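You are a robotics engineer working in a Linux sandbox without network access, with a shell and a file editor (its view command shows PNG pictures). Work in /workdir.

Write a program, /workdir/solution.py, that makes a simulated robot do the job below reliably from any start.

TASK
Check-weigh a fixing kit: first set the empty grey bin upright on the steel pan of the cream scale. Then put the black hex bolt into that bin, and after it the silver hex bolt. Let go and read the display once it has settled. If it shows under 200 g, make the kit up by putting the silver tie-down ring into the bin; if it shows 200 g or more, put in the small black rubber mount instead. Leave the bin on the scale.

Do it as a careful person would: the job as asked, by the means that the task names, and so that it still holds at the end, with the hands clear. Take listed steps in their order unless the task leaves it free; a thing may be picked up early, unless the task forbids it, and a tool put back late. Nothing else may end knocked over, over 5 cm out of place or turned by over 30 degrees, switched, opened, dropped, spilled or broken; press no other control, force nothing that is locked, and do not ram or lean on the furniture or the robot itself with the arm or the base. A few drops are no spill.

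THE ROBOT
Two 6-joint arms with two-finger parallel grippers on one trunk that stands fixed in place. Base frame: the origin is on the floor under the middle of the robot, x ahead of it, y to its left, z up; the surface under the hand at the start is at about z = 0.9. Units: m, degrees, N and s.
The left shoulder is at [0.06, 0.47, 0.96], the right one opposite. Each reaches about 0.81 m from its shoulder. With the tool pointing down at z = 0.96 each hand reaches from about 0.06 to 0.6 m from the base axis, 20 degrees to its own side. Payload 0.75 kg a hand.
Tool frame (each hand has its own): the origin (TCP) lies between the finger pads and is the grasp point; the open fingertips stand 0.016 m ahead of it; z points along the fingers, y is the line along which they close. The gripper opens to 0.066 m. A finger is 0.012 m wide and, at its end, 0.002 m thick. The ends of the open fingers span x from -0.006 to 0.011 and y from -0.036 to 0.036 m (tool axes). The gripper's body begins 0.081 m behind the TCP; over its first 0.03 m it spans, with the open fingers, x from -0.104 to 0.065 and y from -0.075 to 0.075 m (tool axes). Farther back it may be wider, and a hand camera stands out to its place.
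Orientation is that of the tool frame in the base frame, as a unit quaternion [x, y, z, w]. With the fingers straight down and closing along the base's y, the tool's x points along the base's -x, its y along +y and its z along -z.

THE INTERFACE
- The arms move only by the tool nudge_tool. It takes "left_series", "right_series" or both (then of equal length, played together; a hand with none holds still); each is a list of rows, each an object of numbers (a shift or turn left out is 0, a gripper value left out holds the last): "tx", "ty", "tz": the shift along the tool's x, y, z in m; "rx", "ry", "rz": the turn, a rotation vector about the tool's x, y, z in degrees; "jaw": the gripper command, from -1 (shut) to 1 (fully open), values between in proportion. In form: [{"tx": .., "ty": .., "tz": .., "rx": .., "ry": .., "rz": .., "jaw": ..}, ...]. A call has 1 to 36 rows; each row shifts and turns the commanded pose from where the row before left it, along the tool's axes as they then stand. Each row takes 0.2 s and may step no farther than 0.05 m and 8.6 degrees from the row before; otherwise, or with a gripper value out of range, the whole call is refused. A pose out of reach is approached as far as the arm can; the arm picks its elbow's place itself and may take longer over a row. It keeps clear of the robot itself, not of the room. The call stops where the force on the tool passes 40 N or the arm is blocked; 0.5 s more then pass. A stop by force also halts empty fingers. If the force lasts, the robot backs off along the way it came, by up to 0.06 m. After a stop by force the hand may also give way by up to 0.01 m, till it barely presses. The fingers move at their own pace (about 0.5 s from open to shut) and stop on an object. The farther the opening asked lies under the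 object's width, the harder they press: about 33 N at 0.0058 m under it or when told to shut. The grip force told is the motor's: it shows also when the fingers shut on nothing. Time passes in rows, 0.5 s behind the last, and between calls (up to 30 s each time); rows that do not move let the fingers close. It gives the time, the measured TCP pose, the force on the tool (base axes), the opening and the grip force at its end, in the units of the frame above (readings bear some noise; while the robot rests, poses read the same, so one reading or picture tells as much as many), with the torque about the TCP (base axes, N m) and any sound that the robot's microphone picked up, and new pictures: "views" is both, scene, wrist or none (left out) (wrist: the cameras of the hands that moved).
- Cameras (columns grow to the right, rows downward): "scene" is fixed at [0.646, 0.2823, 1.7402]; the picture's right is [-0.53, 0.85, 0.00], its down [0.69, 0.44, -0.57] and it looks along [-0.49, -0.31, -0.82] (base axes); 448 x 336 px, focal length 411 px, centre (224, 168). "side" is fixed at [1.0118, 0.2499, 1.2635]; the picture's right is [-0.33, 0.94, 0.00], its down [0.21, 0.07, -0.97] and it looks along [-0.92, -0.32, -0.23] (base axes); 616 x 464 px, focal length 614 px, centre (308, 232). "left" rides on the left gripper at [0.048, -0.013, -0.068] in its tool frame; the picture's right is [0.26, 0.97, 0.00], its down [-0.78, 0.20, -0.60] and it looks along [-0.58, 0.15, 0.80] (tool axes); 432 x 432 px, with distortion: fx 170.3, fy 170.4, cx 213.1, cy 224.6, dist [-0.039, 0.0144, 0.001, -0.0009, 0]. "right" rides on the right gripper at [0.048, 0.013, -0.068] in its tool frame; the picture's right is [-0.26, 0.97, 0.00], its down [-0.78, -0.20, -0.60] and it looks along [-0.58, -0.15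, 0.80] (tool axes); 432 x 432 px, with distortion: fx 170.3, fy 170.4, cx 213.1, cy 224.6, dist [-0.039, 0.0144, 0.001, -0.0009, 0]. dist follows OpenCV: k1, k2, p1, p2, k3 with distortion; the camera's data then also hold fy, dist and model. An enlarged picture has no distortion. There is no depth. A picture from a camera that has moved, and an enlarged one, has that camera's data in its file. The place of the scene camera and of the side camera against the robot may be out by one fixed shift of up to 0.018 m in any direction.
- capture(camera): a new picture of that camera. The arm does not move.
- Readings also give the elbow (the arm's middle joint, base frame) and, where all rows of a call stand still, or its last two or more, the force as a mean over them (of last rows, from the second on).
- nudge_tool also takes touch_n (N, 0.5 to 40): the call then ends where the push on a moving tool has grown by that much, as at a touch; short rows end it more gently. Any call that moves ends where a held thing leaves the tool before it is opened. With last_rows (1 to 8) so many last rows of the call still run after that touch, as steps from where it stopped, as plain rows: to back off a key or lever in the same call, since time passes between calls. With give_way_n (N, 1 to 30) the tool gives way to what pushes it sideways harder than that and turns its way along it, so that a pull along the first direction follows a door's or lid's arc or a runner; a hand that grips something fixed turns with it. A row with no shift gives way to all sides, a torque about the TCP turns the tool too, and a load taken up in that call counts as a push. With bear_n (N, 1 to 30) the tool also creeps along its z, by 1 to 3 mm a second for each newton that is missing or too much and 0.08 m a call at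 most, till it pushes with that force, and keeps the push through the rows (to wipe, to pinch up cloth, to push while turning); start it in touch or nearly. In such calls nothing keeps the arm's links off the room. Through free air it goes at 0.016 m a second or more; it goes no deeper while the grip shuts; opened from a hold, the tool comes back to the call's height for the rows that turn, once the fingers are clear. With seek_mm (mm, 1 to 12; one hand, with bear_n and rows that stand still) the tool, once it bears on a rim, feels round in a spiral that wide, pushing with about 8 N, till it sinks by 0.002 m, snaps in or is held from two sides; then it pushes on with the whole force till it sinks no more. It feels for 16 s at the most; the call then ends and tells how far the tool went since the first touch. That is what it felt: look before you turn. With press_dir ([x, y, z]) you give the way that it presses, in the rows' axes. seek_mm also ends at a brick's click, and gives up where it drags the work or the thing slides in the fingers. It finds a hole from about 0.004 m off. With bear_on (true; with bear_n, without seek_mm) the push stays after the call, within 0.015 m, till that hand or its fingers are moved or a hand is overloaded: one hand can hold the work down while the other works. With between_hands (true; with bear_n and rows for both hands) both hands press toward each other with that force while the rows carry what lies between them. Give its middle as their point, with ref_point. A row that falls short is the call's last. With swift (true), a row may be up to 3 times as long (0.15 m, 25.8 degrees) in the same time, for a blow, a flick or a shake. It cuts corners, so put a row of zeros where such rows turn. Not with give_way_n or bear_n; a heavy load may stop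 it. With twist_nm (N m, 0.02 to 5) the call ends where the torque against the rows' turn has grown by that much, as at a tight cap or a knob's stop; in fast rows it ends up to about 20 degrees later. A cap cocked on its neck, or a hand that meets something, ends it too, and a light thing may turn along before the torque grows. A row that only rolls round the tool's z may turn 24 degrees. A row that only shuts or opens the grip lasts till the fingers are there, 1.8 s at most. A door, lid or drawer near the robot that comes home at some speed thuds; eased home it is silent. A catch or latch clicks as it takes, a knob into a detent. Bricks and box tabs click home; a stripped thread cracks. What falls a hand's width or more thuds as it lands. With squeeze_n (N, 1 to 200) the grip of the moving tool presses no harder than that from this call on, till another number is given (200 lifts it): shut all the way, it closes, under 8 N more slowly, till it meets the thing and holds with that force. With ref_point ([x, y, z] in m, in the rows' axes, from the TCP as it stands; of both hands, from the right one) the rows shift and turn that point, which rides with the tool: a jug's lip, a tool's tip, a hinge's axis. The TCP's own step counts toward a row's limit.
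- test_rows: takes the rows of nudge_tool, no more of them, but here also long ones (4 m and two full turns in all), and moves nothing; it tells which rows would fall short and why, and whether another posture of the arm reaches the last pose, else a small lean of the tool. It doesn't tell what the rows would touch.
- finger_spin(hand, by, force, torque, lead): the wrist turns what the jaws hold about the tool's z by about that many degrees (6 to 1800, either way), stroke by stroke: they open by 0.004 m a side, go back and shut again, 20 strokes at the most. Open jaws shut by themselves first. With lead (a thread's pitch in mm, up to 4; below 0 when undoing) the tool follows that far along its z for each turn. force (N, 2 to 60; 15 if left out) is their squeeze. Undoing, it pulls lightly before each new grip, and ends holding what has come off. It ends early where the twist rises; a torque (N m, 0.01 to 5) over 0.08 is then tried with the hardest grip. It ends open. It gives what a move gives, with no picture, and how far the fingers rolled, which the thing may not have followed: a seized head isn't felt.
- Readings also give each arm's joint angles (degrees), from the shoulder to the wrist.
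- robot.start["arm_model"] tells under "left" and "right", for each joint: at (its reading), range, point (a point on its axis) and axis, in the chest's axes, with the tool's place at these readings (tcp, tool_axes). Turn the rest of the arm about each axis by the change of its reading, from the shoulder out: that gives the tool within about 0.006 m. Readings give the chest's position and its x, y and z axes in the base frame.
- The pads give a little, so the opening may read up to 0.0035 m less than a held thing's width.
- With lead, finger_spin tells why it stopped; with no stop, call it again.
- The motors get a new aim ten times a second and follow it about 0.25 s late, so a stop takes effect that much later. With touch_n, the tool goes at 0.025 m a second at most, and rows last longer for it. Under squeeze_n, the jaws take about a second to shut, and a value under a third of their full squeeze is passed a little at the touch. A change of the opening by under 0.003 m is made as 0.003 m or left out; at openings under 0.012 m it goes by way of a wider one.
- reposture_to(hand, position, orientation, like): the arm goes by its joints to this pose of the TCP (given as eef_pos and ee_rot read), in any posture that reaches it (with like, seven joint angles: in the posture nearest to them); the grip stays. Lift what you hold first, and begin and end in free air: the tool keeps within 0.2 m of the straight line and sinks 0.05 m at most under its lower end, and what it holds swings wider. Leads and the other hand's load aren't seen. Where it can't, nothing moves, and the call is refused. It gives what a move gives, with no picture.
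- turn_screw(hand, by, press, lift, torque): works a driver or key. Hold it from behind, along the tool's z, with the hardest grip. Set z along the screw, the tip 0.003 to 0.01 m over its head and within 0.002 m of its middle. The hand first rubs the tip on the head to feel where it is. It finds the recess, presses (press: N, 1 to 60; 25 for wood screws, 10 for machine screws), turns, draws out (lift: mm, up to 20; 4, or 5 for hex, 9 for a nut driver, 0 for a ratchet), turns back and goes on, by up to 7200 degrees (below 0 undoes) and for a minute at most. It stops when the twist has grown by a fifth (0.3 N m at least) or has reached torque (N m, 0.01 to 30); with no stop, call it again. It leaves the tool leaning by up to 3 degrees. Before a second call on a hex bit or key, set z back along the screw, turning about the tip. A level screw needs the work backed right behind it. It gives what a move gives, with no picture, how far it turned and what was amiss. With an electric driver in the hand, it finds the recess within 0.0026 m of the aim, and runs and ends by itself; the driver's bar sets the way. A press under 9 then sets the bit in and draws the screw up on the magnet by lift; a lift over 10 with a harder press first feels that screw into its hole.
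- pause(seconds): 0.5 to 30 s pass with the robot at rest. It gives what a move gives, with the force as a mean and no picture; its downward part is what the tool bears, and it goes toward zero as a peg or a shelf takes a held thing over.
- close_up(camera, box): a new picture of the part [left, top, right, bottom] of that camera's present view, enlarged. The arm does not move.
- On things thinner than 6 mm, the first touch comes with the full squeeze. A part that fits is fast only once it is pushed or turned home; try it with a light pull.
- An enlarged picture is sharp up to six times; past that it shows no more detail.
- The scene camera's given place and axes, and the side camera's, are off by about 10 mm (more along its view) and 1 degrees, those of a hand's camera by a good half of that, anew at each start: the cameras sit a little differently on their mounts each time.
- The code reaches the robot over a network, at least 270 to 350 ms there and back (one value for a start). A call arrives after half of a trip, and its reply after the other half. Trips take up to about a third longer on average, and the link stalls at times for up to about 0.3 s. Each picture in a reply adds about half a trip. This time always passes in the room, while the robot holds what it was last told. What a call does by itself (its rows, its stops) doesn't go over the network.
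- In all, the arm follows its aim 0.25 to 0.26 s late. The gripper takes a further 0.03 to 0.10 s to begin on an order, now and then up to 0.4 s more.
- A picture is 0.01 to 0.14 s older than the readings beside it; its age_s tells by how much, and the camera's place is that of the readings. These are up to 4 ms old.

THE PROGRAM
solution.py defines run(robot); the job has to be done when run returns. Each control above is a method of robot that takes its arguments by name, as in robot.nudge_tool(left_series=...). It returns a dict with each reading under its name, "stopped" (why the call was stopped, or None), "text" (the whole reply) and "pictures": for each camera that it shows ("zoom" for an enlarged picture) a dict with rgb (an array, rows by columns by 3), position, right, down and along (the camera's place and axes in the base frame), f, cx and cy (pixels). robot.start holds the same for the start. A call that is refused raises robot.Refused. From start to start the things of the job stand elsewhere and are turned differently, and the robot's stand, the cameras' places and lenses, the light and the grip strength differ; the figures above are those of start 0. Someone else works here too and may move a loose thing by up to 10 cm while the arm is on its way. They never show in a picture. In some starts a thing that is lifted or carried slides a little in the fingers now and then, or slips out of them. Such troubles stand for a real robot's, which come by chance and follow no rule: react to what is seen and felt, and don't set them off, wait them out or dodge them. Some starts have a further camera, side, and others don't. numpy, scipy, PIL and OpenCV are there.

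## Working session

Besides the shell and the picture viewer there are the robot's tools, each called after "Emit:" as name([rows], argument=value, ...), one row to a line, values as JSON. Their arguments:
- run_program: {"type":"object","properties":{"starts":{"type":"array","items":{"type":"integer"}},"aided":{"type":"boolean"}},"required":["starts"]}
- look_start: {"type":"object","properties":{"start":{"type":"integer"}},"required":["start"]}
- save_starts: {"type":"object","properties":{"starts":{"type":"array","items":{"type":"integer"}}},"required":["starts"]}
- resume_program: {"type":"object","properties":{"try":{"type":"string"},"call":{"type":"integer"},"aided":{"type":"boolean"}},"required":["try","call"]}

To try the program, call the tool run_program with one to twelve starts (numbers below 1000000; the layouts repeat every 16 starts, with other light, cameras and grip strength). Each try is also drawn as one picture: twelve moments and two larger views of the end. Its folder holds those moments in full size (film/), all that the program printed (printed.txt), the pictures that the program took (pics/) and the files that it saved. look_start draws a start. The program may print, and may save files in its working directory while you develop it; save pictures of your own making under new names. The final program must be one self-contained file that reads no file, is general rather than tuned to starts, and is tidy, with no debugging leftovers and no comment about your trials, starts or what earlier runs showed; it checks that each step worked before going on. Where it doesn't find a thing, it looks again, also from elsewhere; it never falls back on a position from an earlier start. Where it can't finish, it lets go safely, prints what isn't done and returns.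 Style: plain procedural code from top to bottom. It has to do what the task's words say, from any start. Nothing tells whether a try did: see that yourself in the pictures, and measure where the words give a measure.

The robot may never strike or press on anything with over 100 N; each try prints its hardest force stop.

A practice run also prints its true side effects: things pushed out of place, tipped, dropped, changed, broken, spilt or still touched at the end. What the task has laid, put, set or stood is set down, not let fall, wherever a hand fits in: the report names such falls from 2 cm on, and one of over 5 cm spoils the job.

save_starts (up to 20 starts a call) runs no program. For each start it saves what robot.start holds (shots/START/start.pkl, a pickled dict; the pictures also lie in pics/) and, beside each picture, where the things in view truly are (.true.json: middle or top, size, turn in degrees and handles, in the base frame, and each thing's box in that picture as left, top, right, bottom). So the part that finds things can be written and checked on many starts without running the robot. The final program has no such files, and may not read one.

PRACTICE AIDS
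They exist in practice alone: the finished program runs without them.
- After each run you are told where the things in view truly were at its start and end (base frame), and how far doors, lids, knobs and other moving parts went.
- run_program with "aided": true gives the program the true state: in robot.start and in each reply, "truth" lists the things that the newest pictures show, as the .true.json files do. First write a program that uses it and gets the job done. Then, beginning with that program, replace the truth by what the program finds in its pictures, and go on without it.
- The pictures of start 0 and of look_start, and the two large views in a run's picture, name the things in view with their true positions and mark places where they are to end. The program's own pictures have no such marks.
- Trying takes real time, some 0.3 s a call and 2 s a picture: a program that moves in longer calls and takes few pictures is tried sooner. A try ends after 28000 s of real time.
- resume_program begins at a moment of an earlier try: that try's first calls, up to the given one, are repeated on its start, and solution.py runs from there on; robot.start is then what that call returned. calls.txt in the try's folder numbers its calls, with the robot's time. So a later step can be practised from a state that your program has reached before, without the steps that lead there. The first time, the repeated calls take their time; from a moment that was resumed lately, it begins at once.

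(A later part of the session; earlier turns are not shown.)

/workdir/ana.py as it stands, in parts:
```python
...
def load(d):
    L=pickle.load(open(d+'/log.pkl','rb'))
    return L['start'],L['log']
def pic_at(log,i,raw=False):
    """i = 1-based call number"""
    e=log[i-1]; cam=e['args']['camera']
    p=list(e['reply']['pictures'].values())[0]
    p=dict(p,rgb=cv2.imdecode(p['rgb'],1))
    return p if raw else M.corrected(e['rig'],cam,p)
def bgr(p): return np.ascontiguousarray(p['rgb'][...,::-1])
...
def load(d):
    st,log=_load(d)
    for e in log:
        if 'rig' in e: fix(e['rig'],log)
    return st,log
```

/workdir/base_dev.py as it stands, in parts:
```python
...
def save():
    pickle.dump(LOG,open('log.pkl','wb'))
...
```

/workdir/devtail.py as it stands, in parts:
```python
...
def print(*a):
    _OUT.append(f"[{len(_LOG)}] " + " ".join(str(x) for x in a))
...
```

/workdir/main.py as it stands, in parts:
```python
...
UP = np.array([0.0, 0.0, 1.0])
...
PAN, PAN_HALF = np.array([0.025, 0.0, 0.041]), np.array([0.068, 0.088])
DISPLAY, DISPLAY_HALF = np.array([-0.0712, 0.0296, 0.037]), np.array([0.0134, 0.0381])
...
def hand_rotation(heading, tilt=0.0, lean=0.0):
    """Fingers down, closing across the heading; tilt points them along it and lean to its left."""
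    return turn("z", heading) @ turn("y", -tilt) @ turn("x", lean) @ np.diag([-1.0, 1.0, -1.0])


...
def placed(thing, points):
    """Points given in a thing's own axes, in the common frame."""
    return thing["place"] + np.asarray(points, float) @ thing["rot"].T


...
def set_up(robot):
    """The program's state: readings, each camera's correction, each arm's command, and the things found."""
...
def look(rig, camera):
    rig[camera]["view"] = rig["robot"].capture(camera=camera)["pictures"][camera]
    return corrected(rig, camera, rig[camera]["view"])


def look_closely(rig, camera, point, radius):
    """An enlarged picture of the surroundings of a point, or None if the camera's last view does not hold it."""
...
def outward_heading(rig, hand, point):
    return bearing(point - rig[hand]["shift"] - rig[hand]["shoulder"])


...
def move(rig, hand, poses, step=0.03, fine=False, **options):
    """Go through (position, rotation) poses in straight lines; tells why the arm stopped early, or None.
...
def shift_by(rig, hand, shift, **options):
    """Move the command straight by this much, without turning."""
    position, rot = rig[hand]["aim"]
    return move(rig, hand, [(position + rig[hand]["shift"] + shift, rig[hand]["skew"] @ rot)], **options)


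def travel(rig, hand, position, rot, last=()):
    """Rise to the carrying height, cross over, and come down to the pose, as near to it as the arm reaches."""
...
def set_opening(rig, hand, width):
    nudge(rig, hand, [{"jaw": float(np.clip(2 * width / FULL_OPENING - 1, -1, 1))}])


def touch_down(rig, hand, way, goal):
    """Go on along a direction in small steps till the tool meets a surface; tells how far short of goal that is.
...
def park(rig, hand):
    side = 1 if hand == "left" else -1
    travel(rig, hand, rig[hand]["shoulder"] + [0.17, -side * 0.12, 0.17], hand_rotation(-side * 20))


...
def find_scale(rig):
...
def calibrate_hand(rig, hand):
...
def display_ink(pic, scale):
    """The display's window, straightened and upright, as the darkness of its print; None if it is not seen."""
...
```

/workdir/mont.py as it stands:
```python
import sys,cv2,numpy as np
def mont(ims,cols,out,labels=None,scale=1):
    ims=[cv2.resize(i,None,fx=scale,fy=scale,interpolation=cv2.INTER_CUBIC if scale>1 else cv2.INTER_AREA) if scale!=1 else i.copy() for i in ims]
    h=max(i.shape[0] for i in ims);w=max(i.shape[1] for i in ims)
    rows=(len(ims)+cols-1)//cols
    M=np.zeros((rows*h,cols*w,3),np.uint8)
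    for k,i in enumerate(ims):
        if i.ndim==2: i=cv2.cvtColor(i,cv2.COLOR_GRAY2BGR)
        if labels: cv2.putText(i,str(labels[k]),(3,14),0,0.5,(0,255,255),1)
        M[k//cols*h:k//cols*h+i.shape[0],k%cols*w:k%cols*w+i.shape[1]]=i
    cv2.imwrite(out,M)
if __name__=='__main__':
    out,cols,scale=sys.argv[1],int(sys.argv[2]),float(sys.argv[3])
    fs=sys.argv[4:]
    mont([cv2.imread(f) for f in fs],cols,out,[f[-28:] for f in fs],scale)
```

View /workdir/runs/009_start9/film.png

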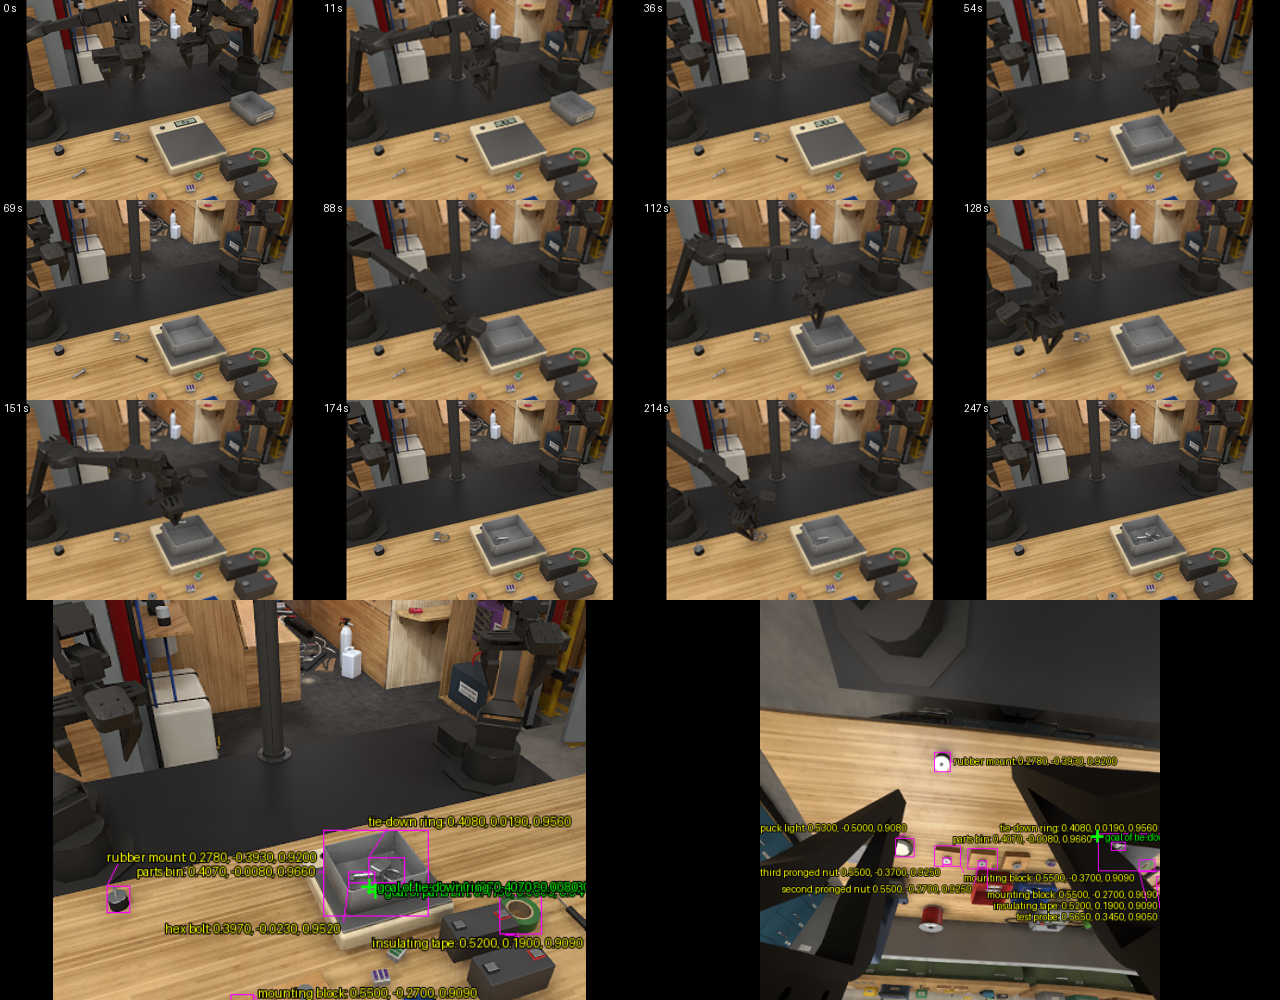

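```bash
cd /workdir && cp main.py tmp/main_v2.py && cat > dev_digits.py <<'EOF'

def run(robot):
    rig = set_up(robot)
    park(rig, "left")
    park(rig, "right")
    find_scale(rig)
    calibrate_hand(rig, "right")
    scale = rig["things"]["scale"]
    set_opening(rig, "right", 0)
    goal = placed(scale, PAN + [-0.03, -0.06, 0.016])
    rot = hand_rotation(outward_heading(rig, "right", goal), 15)
    travel(rig, "right", goal + 0.05 * UP, rot)
    move(rig, "right", [(goal + 0.008 * UP, rot)], step=0.006, fine=True)
    look(rig, "scene")
    look_closely(rig, "scene", placed(scale, DISPLAY), 0.05)
    touch_down(rig, "right", -UP, goal)
    for k in range(30):
        look_closely(rig, "scene", placed(scale, DISPLAY), 0.05)
        shift_by(rig, "right", (0.0008 if k < 14 or k > 26 else -0.0008) * UP + np.r_[0.001 * np.random.randn(2), 0])
        rig["robot"].pause(seconds=2)
    shift_by(rig, "right", 0.05 * UP)
    rig["robot"].pause(seconds=2)
    look_closely(rig, "scene", placed(scale, DISPLAY), 0.05)
EOF
cat main.py dev_digits.py devtail.py > solution.py
```

```text
(no output)
```

Emit:
run_program(starts=[0], aided=true)

```text
start 0: the program ran to its end; ended at 157 s after 108 calls; force stops 0; side effects: none; picture: runs/010_start0/film.png
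truly, at the start (base frame, m): parts bin middle [0.33, 0.235, 0.925], turned -30.0 degrees; parts scale pan top [0.415, 0.0, 0.941], turned -90.0 degrees; hex bolt middle [0.443, -0.22, 0.907], turned 10.0 degrees; hex bolt middle [0.395, -0.296, 0.907], turned 66.0 degrees; tie-down ring middle [0.303, -0.209, 0.907], turned 132.0 degrees; rubber mount middle [0.288, -0.332, 0.92], turned -130.0 degrees; scale tare button middle [0.317, -0.055, 0.935], slid to -0.0 (shut 0.0, open 0.002); parts scale middle [0.39, 0.0, 0.92], turned -90.0 degrees; first pronged nut middle [0.55, -0.17, 0.925], slid to 0.0 (shut 0.0, open 0.008); second pronged nut middle [0.55, -0.27, 0.925], slid to 0.0 (shut 0.0, open 0.008); test battery middle [0.54, 0.1, 0.927], turned -93.0 degrees; mounting block middle [0.55, -0.17, 0.909], turned -87.0 degrees; insulating tape middle [0.52, 0.19, 0.909], turned -90.0 degrees; mounting block middle [0.55, -0.27, 0.909], turned -92.0 degrees; wire connector middle [0.52, -0.02, 0.908], turned -60.0 degrees; wire connector middle [0.55, -0.06, 0.908], turned -100.0 degrees
truly, at the end (base frame, m): parts bin middle [0.33, 0.235, 0.925], turned -30.0 degrees; parts scale pan top [0.415, 0.0, 0.941], turned -90.0 degrees; hex bolt middle [0.443, -0.22, 0.907], turned 10.0 degrees; hex bolt middle [0.395, -0.296, 0.907], turned 66.0 degrees; tie-down ring middle [0.303, -0.209, 0.907], turned 132.0 degrees; rubber mount middle [0.288, -0.332, 0.92], turned -130.0 degrees; scale tare button middle [0.317, -0.055, 0.935], slid to -0.0 (shut 0.0, open 0.002); parts scale middle [0.39, 0.0, 0.92], turned -90.0 degrees; wire connector middle [0.52, -0.02, 0.908], turned -60.0 degrees; wire connector middle [0.55, -0.06, 0.908], turned -100.0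 degrees; first pronged nut middle [0.55, -0.17, 0.925], slid to 0.0 (shut 0.0, open 0.008); mounting block middle [0.55, -0.17, 0.909], turned -87.0 degrees; test battery middle [0.54, 0.1, 0.927], turned -93.0 degrees; cable lug middle [0.636, -0.066, 0.911], turned -86.0 degrees; second pronged nut middle [0.55, -0.27, 0.925], slid to 0.0 (shut 0.0, open 0.008); mounting block middle [0.55, -0.27, 0.909], turned -92.0 degrees
truly, parts that move: scale tare button slides from 0 (shut) to 2 (open) mm: -0 at the start, -0 to -0 on the way, -0 at the end; first pronged nut slides from 0 (shut) to 8 (open) mm: 0 at the start, 0 to 0 on the way, 0 at the end; second pronged nut slides from 0 (shut) to 8 (open) mm: 0 at the start, 0 to 0 on the way, 0 at the end; third pronged nut slides from 0 (shut) to 8 (open) mm: 0 at the start, 0 to 0 on the way, 0 at the end
[15]    touch right 6.2/6.6 2.6/6.4 -0.7/6.2 -2.7/8.1 -2.7/14.8
```

```bash
cd /workdir && cat > a16.py <<'EOF'
from ana import *
M.print=lambda *a:None
d=sys.argv[1]
st,log=load(d)
ims=[];lab=[]
for i,e in enumerate(log,1):
    if e['call']=='close_up' and i>8:
        pic=pic_at(log,i)
        ink=M.display_ink(pic,e['rig']['things']['scale'])
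        if ink is None: print('none',i); cv2.imwrite('tmp/a.png',bgr(pic)); continue
        np.save(f'tmp/ink_{d[5:]}_{i:03d}.npy',ink)
        ims.append(np.clip(255-ink*300,0,255).astype(np.uint8)); lab.append(i)
mont(ims,6,'tmp/m.png',lab,scale=1.5)
EOF
python a16.py runs/010_start0
```

```text
(no output)
```

View /workdir/tmp/m.png

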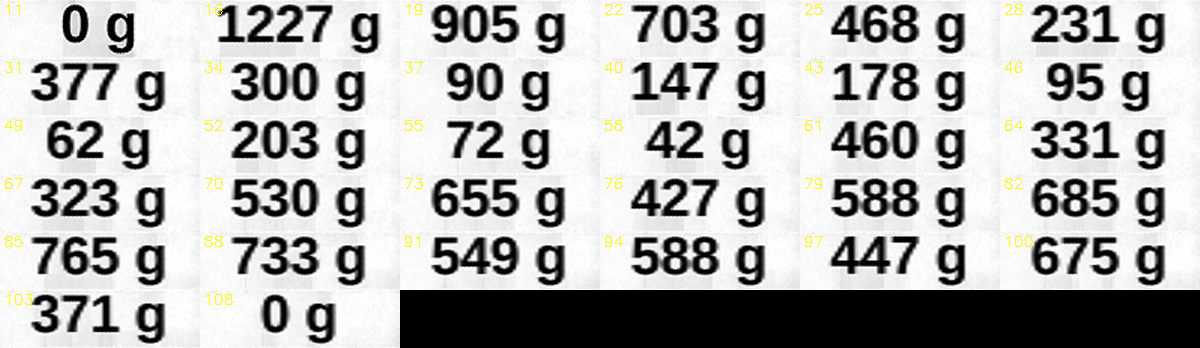

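```bash
cd /workdir && cat > a17.py <<'EOF'
import numpy as np, cv2, glob
from scipy import ndimage
lab={11:0,16:1227,19:905,22:703,25:468,28:231,31:377,34:300,37:90,40:147,43:178,46:95,49:62,52:203,55:72,58:42,61:460,64:331,67:323,70:530,73:655,76:427,79:588,82:685,85:765,88:733,91:549,94:588,97:447,100:675,103:371,108:0}
S={f'tmp/ink_010_start0_{k:03d}.npy':v for k,v in lab.items()}
for run in sorted({f[:-8] for f in glob.glob('tmp/ink_00[89]*.npy')}):
    for f,v in zip(sorted(glob.glob(run+'_*.npy')),(107,131,155,215)): S[f]=v
if __name__=='__main__':
  cells={d:[] for d in '0123456789'}
  for f,v in S.items():
    if '010' not in f: continue
    ink=np.load(f).astype(np.float32); ink=ink/np.percentile(ink,97); s=str(v)
    for k,d in enumerate(s):
        c=66+2*(-7.8+9.7*(k-(len(s)-1)/2))
        cells[d].append(cv2.getRectSubPix(ink,(20,32),(c,16)))
  T=[np.mean(cells[d],0) for d in cells]
  print([len(cells[d]) for d in cells])
  print(np.round(np.mean(T,0).mean(1),2)); print(np.round(np.mean(T,0).mean(0),2))
  cv2.imwrite('tmp/a.png',cv2.resize(np.clip(np.hstack(T),0,1)*255,None,fx=6,fy=6,interpolation=cv2.INTER_NEAREST))
  small=[cv2.resize(t[3:29],(10,13),interpolation=cv2.INTER_AREA) for t in T]
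  for r in range(13):
    print('    "'+' '.join(''.join('.+#'[int(np.clip(np.round(2*(x-0.05)/0.9),0,2))] for x in t[r]) for t in small)+'",')
EOF
python a17.py
```

```text
[10, 6, 9, 13, 8, 11, 7, 13, 7, 4]
[0.05 0.06 0.15 0.4  0.58 0.65 0.62 0.52 0.45 0.41 0.37 0.38 0.44 0.48
 0.5  0.51 0.49 0.44 0.42 0.42 0.44 0.46 0.47 0.52 0.63 0.63 0.56 0.32
 0.09 0.06 0.07 0.07]
[0.15 0.26 0.38 0.46 0.49 0.49 0.45 0.43 0.43 0.44 0.46 0.49 0.54 0.57
 0.54 0.47 0.36 0.22 0.13 0.1 ]
    "..+###++.. ...+##+... .++####+.. .++####+.. ....+##+.. .+######+. ..+####+.. +#######+. ..+####+.. .++###+...",
    ".+######.. .+####+... .#######+. +#######+. ....###+.. .#######+. .+######+. +#######+. .###+###+. +#######..",
    ".##+.+##+. +##+##+... +##+.+##+. +##+.+##+. ...+###+.. .##+...... .##+.+##+. ......+#+. +##+..+#+. +##+.+##+.",
    "+##...+#+. .+.+##+... .++...+#+. .+....##+. ..+#+##+.. +##+...... +##....... .....+#+.. +##+..+#+. +#+...+#+.",
    "+##...+#+. ...+##+... .....+##+. .....+##+. ..##++#+.. +##++#++.. +#+++++... ....+##+.. .##+.+##+. +#+...+#+.",
    "+##...+##. ...+##+... ....+###.. ...+###+.. .+#+.+#+.. +#######+. +######+.. ....+#+... .+#####+.. +##+.+###+",
    "+##...+##. ...+##+... ...+###+.. ...+###+.. +#+..+#+.. +##+++##+. +##+++##+. ...+##+... .+######+. +########+",
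    "+##...+##. ...+##+... ..+###+... .....+##+. ##+..+#++. ......+##+ +##...+#+. ...+#+.... +##+..+#+. .++##++#+.",
    "+##...+#+. ...+##+... .+##+..... ......+#++ #########+ ......+##+ +##...+#++ ...##+.... +##...+##+ ......+#+.",
    ".##+..##+. ...+##+... +##+...... +##...+#++ +########+ +#+...+##+ +##+..+#++ ..+##+.... +##...+##+ .++..+##+.",
    ".+##+###+. .+++###++. +###+++++. +###++##+. .....+#+.. +###++##+. .###++##+. ..+##..... +##+++##+. +###+###..",
    "..#####+.. +########+ +########. .+#####+.. .....+#+.. .+#####+.. .+#####+.. ..+##..... .+######+. .+#####+..",
    "...+++.... ..++++++.. .+++++++.. ...++++... .......... ...+++.... ...+++.... .......... ...++++... ...+++....",[ WARN:0@0.202] global loadsave.cpp:1063 imwrite_ Unsupported depth image for selected encoder is fallbacked to CV_8U.
```

```bash
cd /workdir && cat > a18.py <<'EOF'
from a17 import *
cells={d:[] for d in '0123456789'}
for f,v in S.items():
    if '010' not in f: continue
    ink=np.load(f).astype(np.float32); ink=ink/np.percentile(ink,97); s=str(v)
    for k,d in enumerate(s):
        c=66+2*(-8.25+9.7*(k-(len(s)-1)/2))
        cells[d].append(cv2.getRectSubPix(ink,(18,24),(c,15.5)))
T=[np.mean(cells[d],0) for d in cells]
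small=[cv2.resize(t,(9,12),interpolation=cv2.INTER_AREA) for t in T]
rows=[' '.join(''.join('.+#'[int(np.clip(np.round(2*(x-0.05)/0.9),0,2))] for x in t[r]) for t in small) for r in range(12)]
print('\n'.join(rows))
FONT='\n'.join(rows)
def number_in(ink):
    shades = np.array([[".+#".find(mark) for mark in row] for row in FONT.strip().splitlines()], np.float32)
    glyphs = [cv2.resize(shades[:, 10 * digit:10 * digit + 9], None, fx=2, fy=2) for digit in range(10)]
    scores = np.array([cv2.matchTemplate(ink[1:31].astype(np.float32), glyph, cv2.TM_CCOEFF_NORMED).max(0) for glyph in glyphs])
    out=[]
    for count in (4, 3, 2, 1):
        columns = np.round(41 + 19.4 * (np.arange(count) - (count - 1) / 2)).astype(int)
        slots = np.array([scores[:, max(column - 3,0):column + 4].max(1) for column in columns])
        srt=np.sort(slots,1)
        out.append((int("".join(map(str, slots.argmax(1)))),round(float(slots.max(1).min()),2),round(float((srt[:,-1]-srt[:,-2]).min()),2)))
    return out
rng=np.random.default_rng(0)
for blur,noise in((0,0),(1.2,0.05),(2,0.1)):
    good=[];bad=[];mar=[];wrong=0
    for f,v in S.items():
        ink=np.load(f)
        if blur: ink=ndimage.gaussian_filter(ink,blur)+noise*rng.normal(size=ink.shape)
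        o=number_in(ink); n=len(str(v))
        r=o[4-n]; wrong+=r[0]!=v
        good.append(r[1]); mar.append(r[2]); bad+=[x[1] for x in o[:4-n]]
    print(blur,'wrong',wrong,'good min',min(good),'margin',min(mar),'longer max',max(bad))
EOF
python a18.py
```

```text
..#####+. ..+###+.. .+#####+. .+#####+. ....+##+. .#######+ ..#####+. +#######+ .+#####+. .+#####+.
.+##+###+ .+####+.. +###+###+ +###+###+ ...+###+. +###+++++ .+##+###+ +#######+ .###++##+ +###+###.
.##+..##+ +#++##+.. +##+..##+ +##..+##+ ...####+. +##+..... +##+..++. ......##+ +##+..+#+ +##..+##+
+##...+#+ ...+##+.. ......##+ ......##+ ..+#+##+. +##...... +##...... .....+#+. +##...+#+ +#+...+#+
+##...+#+ ...+##+.. .....+##+ .....+##+ .+##.+#+. +######+. +#+++#+.. ....+##+. .##+++##+ +#+...+#+
+##...+## ...+##+.. ....+##+. ...###+.. .##+.+#+. +#######+ +#######+ ....##+.. ..+####+. +##+.+###
+##...+## ...+##+.. ...+##+.. ...+###+. +#+..+#+. ++++..##+ +##+.+##+ ...+##+.. .+##+###+ .#######+
+##...+#+ ...+##+.. ..+##+... ......##+ ##+++###+ ......+## +##...+#+ ...##+... +##...+## ..+++++#+
+##...+#+ ...+##+.. .+##+.... .++...+#+ ######### ......+## +##...+#+ ..+##+... +##...+## ......+#+
.##+..##+ ...+##+.. +##+..... +##...##+ +++++###+ +##...+#+ +##+..##+ ..+##.... +##...+## +#+..+##+
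.+######. +#######+ +#######+ +#######+ .....+#+. +#######+ .+######+ ..+##.... +###++##+ +######+.
..+####.. +######## +######## .+#####+. .....+#+. .+#####+. ..+####+. ..+#+.... .+#####+. .+####+..
0 wrong 0 good min 0.89 margin 0.2 longer max 0.4
1.2 wrong 0 good min 0.89 margin 0.17 longer max 0.42
2 wrong 0 good min 0.65 margin 0.06 longer max 0.37
```

```bash
cd /workdir && grep -h "bin grip" runs/00[5-9]*/out.txt | awk '{print $4,$5}' | tr '\n' ';'; echo; grep -h "on pan" runs/00[89]*/out.txt | sed 's/.*on pan \[//; s/\].*//' | python -c "
import sys
for l in sys.stdin:
    v=sorted([float(x) for x in l.split(',')],reverse=True); print(v[0],[x for x in v if x<v[0]-0.08][:1],end='; ')
"; echo; grep -h "hover" runs/00[89]*/out.txt | awk '{printf "%.2f ", $3; $1=$2=$3=$4=""; print}' | cut -c1-32 | paste - - - ; grep -h "far bin\|near bin" runs/00[89]*/out.txt | awk '{printf "%s %.2f; ", $2,$4}'; echo; grep -h "set off" runs/00[89]*/out.txt | cut -c8- | paste - - -;  grep -h "width" runs/00[89]*/out.txt | awk '{printf "%s ", $3}'
```

```text
0.0023 22.0;0.0022 33.0;0.0022 32.4;0.0023 20.9;0.0022 32.7;0.0022 33.2;0.0023 24.8;0.0022 31.9;0.0024 23.3;0.002 33.1;0.0025 23.0;
0.78 [0.62]; 0.72 [0.59]; 0.73 [0.63]; 0.76 [0.67]; 0.78 [0.64]; 0.87 [0.64]; 0.88 [0.71]; 0.97 [0.72]; 0.95 [0.77]; 0.94 [0.84]; 0.93 [0.83]; 0.9 [0.72]; 0.9 [0.75]; 0.9 [0.76]; 0.86 [0.67]; 0.87 [0.7]; 0.89 [0.77]; 0.9 [0.69]; 0.94 [0.73]; 0.8 [0.62]; 0.82 [0.66]; 0.75 [0.61]; 0.84 [0.71]; 0.84 [0.72]; 0.98 [0.76]; 0.96 [0.72]; 0.96 [0.76]; 0.78 [0.61]; 0.76 [0.66]; 0.77 [0.68]; 0.75 [0.63]; 0.93 [0.64]; 0.97 [0.72]; 0.98 [0.7]; 0.98 [0.73]; 
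0.94     [ 0.6 2. -1. ] [-0.4 1.	0.95     [ 1.9 1.6 -1.6] [-0.6 0	0.78     [ 0.9 0.9 -1.3] [-0.3 2
0.51     [1.2 3.4 6.7] [ 5.6 -0.	0.94     [ 0.4 -0.2 -1.1] [-1.7 	1.00     [1.3 2.4 0.1] [-0.5 0.3
0.97     [0.7 2. 0.4] [-1.1 1.6 	0.72     [ 0.9 1.9 -1.4] [-0.1 1	0.94     [1.4 1.6 2.1] [-0.2 0.2
0.86     [-0.1 0.7 -1.9] [0.1 0.	0.71     [1.8 3.1 2.7] [ 1.3 -0.	0.79     [3.7 0.9 3.1] [ 1.2 -1.
0.83     [ 1.8 -1.6 -0.3] [-0. 0	0.83     [-0.6 -1. -1.6] [-1.1 1	0.95     [ 1. 1.4 -2.1] [-1.4 1.
0.67     [0.7 0.4 0.6] [-1. -1.4	0.78     [ 0.8 -0.2 -2.3] [-1.1 	0.94     [ 1.4 1.8 -0. ] [-0. -0
0.83     [ 1.5 -0.2 4.5] [-1.1 0	0.57     [-0.3 1.3 -2.1] [ 0.4 0	0.97     [ 0.3 0.5 -1.7] [-0.4 0
0.93     [-0.7 -0.2 -1.4] [-1. 1	0.65     [-2.3 1.4 -0.8] [-0.9 2	0.88     [ 0.5 1.1 -1.5] [-0.6 0
0.80     [2.5 0.8 6.4] [ 0.2 0.4	0.62     [2.2 1.2 1.7] [ 0.9 -3.	
near 0.88; near 0.10; near 0.93; near 0.91; far 0.93; near 0.92; far 0.99; near 0.94; far 0.85; near 0.40; far 0.97; near 0.88; far 1.00; near 0.80; far 0.93; near 0.92; far 0.55; near 0.90; 
 set off [ 0.6 -0.7 -4.3]	 set off [ 0.6 -0.7  1.3]	 set off [-0.  -1.7 -3. ]
 set off [ 0.8 -1.3 -2.2]	 set off [-0.3 -3.  -3.5]	 set off [ 0.1 -1.1 -5.9]
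 set off [ 0.1 -1.8 -2.6]	 set off [-1.6 -1.  -4.1]	 set off [ 0.3 -1.  -4.7]
0.0128 0.0124 0.0382 0.0113 0.0128 0.0132 0.0102 0.0384 0.0107 0.0118 0.0385 0.0131 0.0133 0.0383 0.0134 0.0108 0.0376 0.0116 0.0127 0.0389 0.0116 0.0133 0.0381 0.0115 0.0134 0.0386 0.0389 
```

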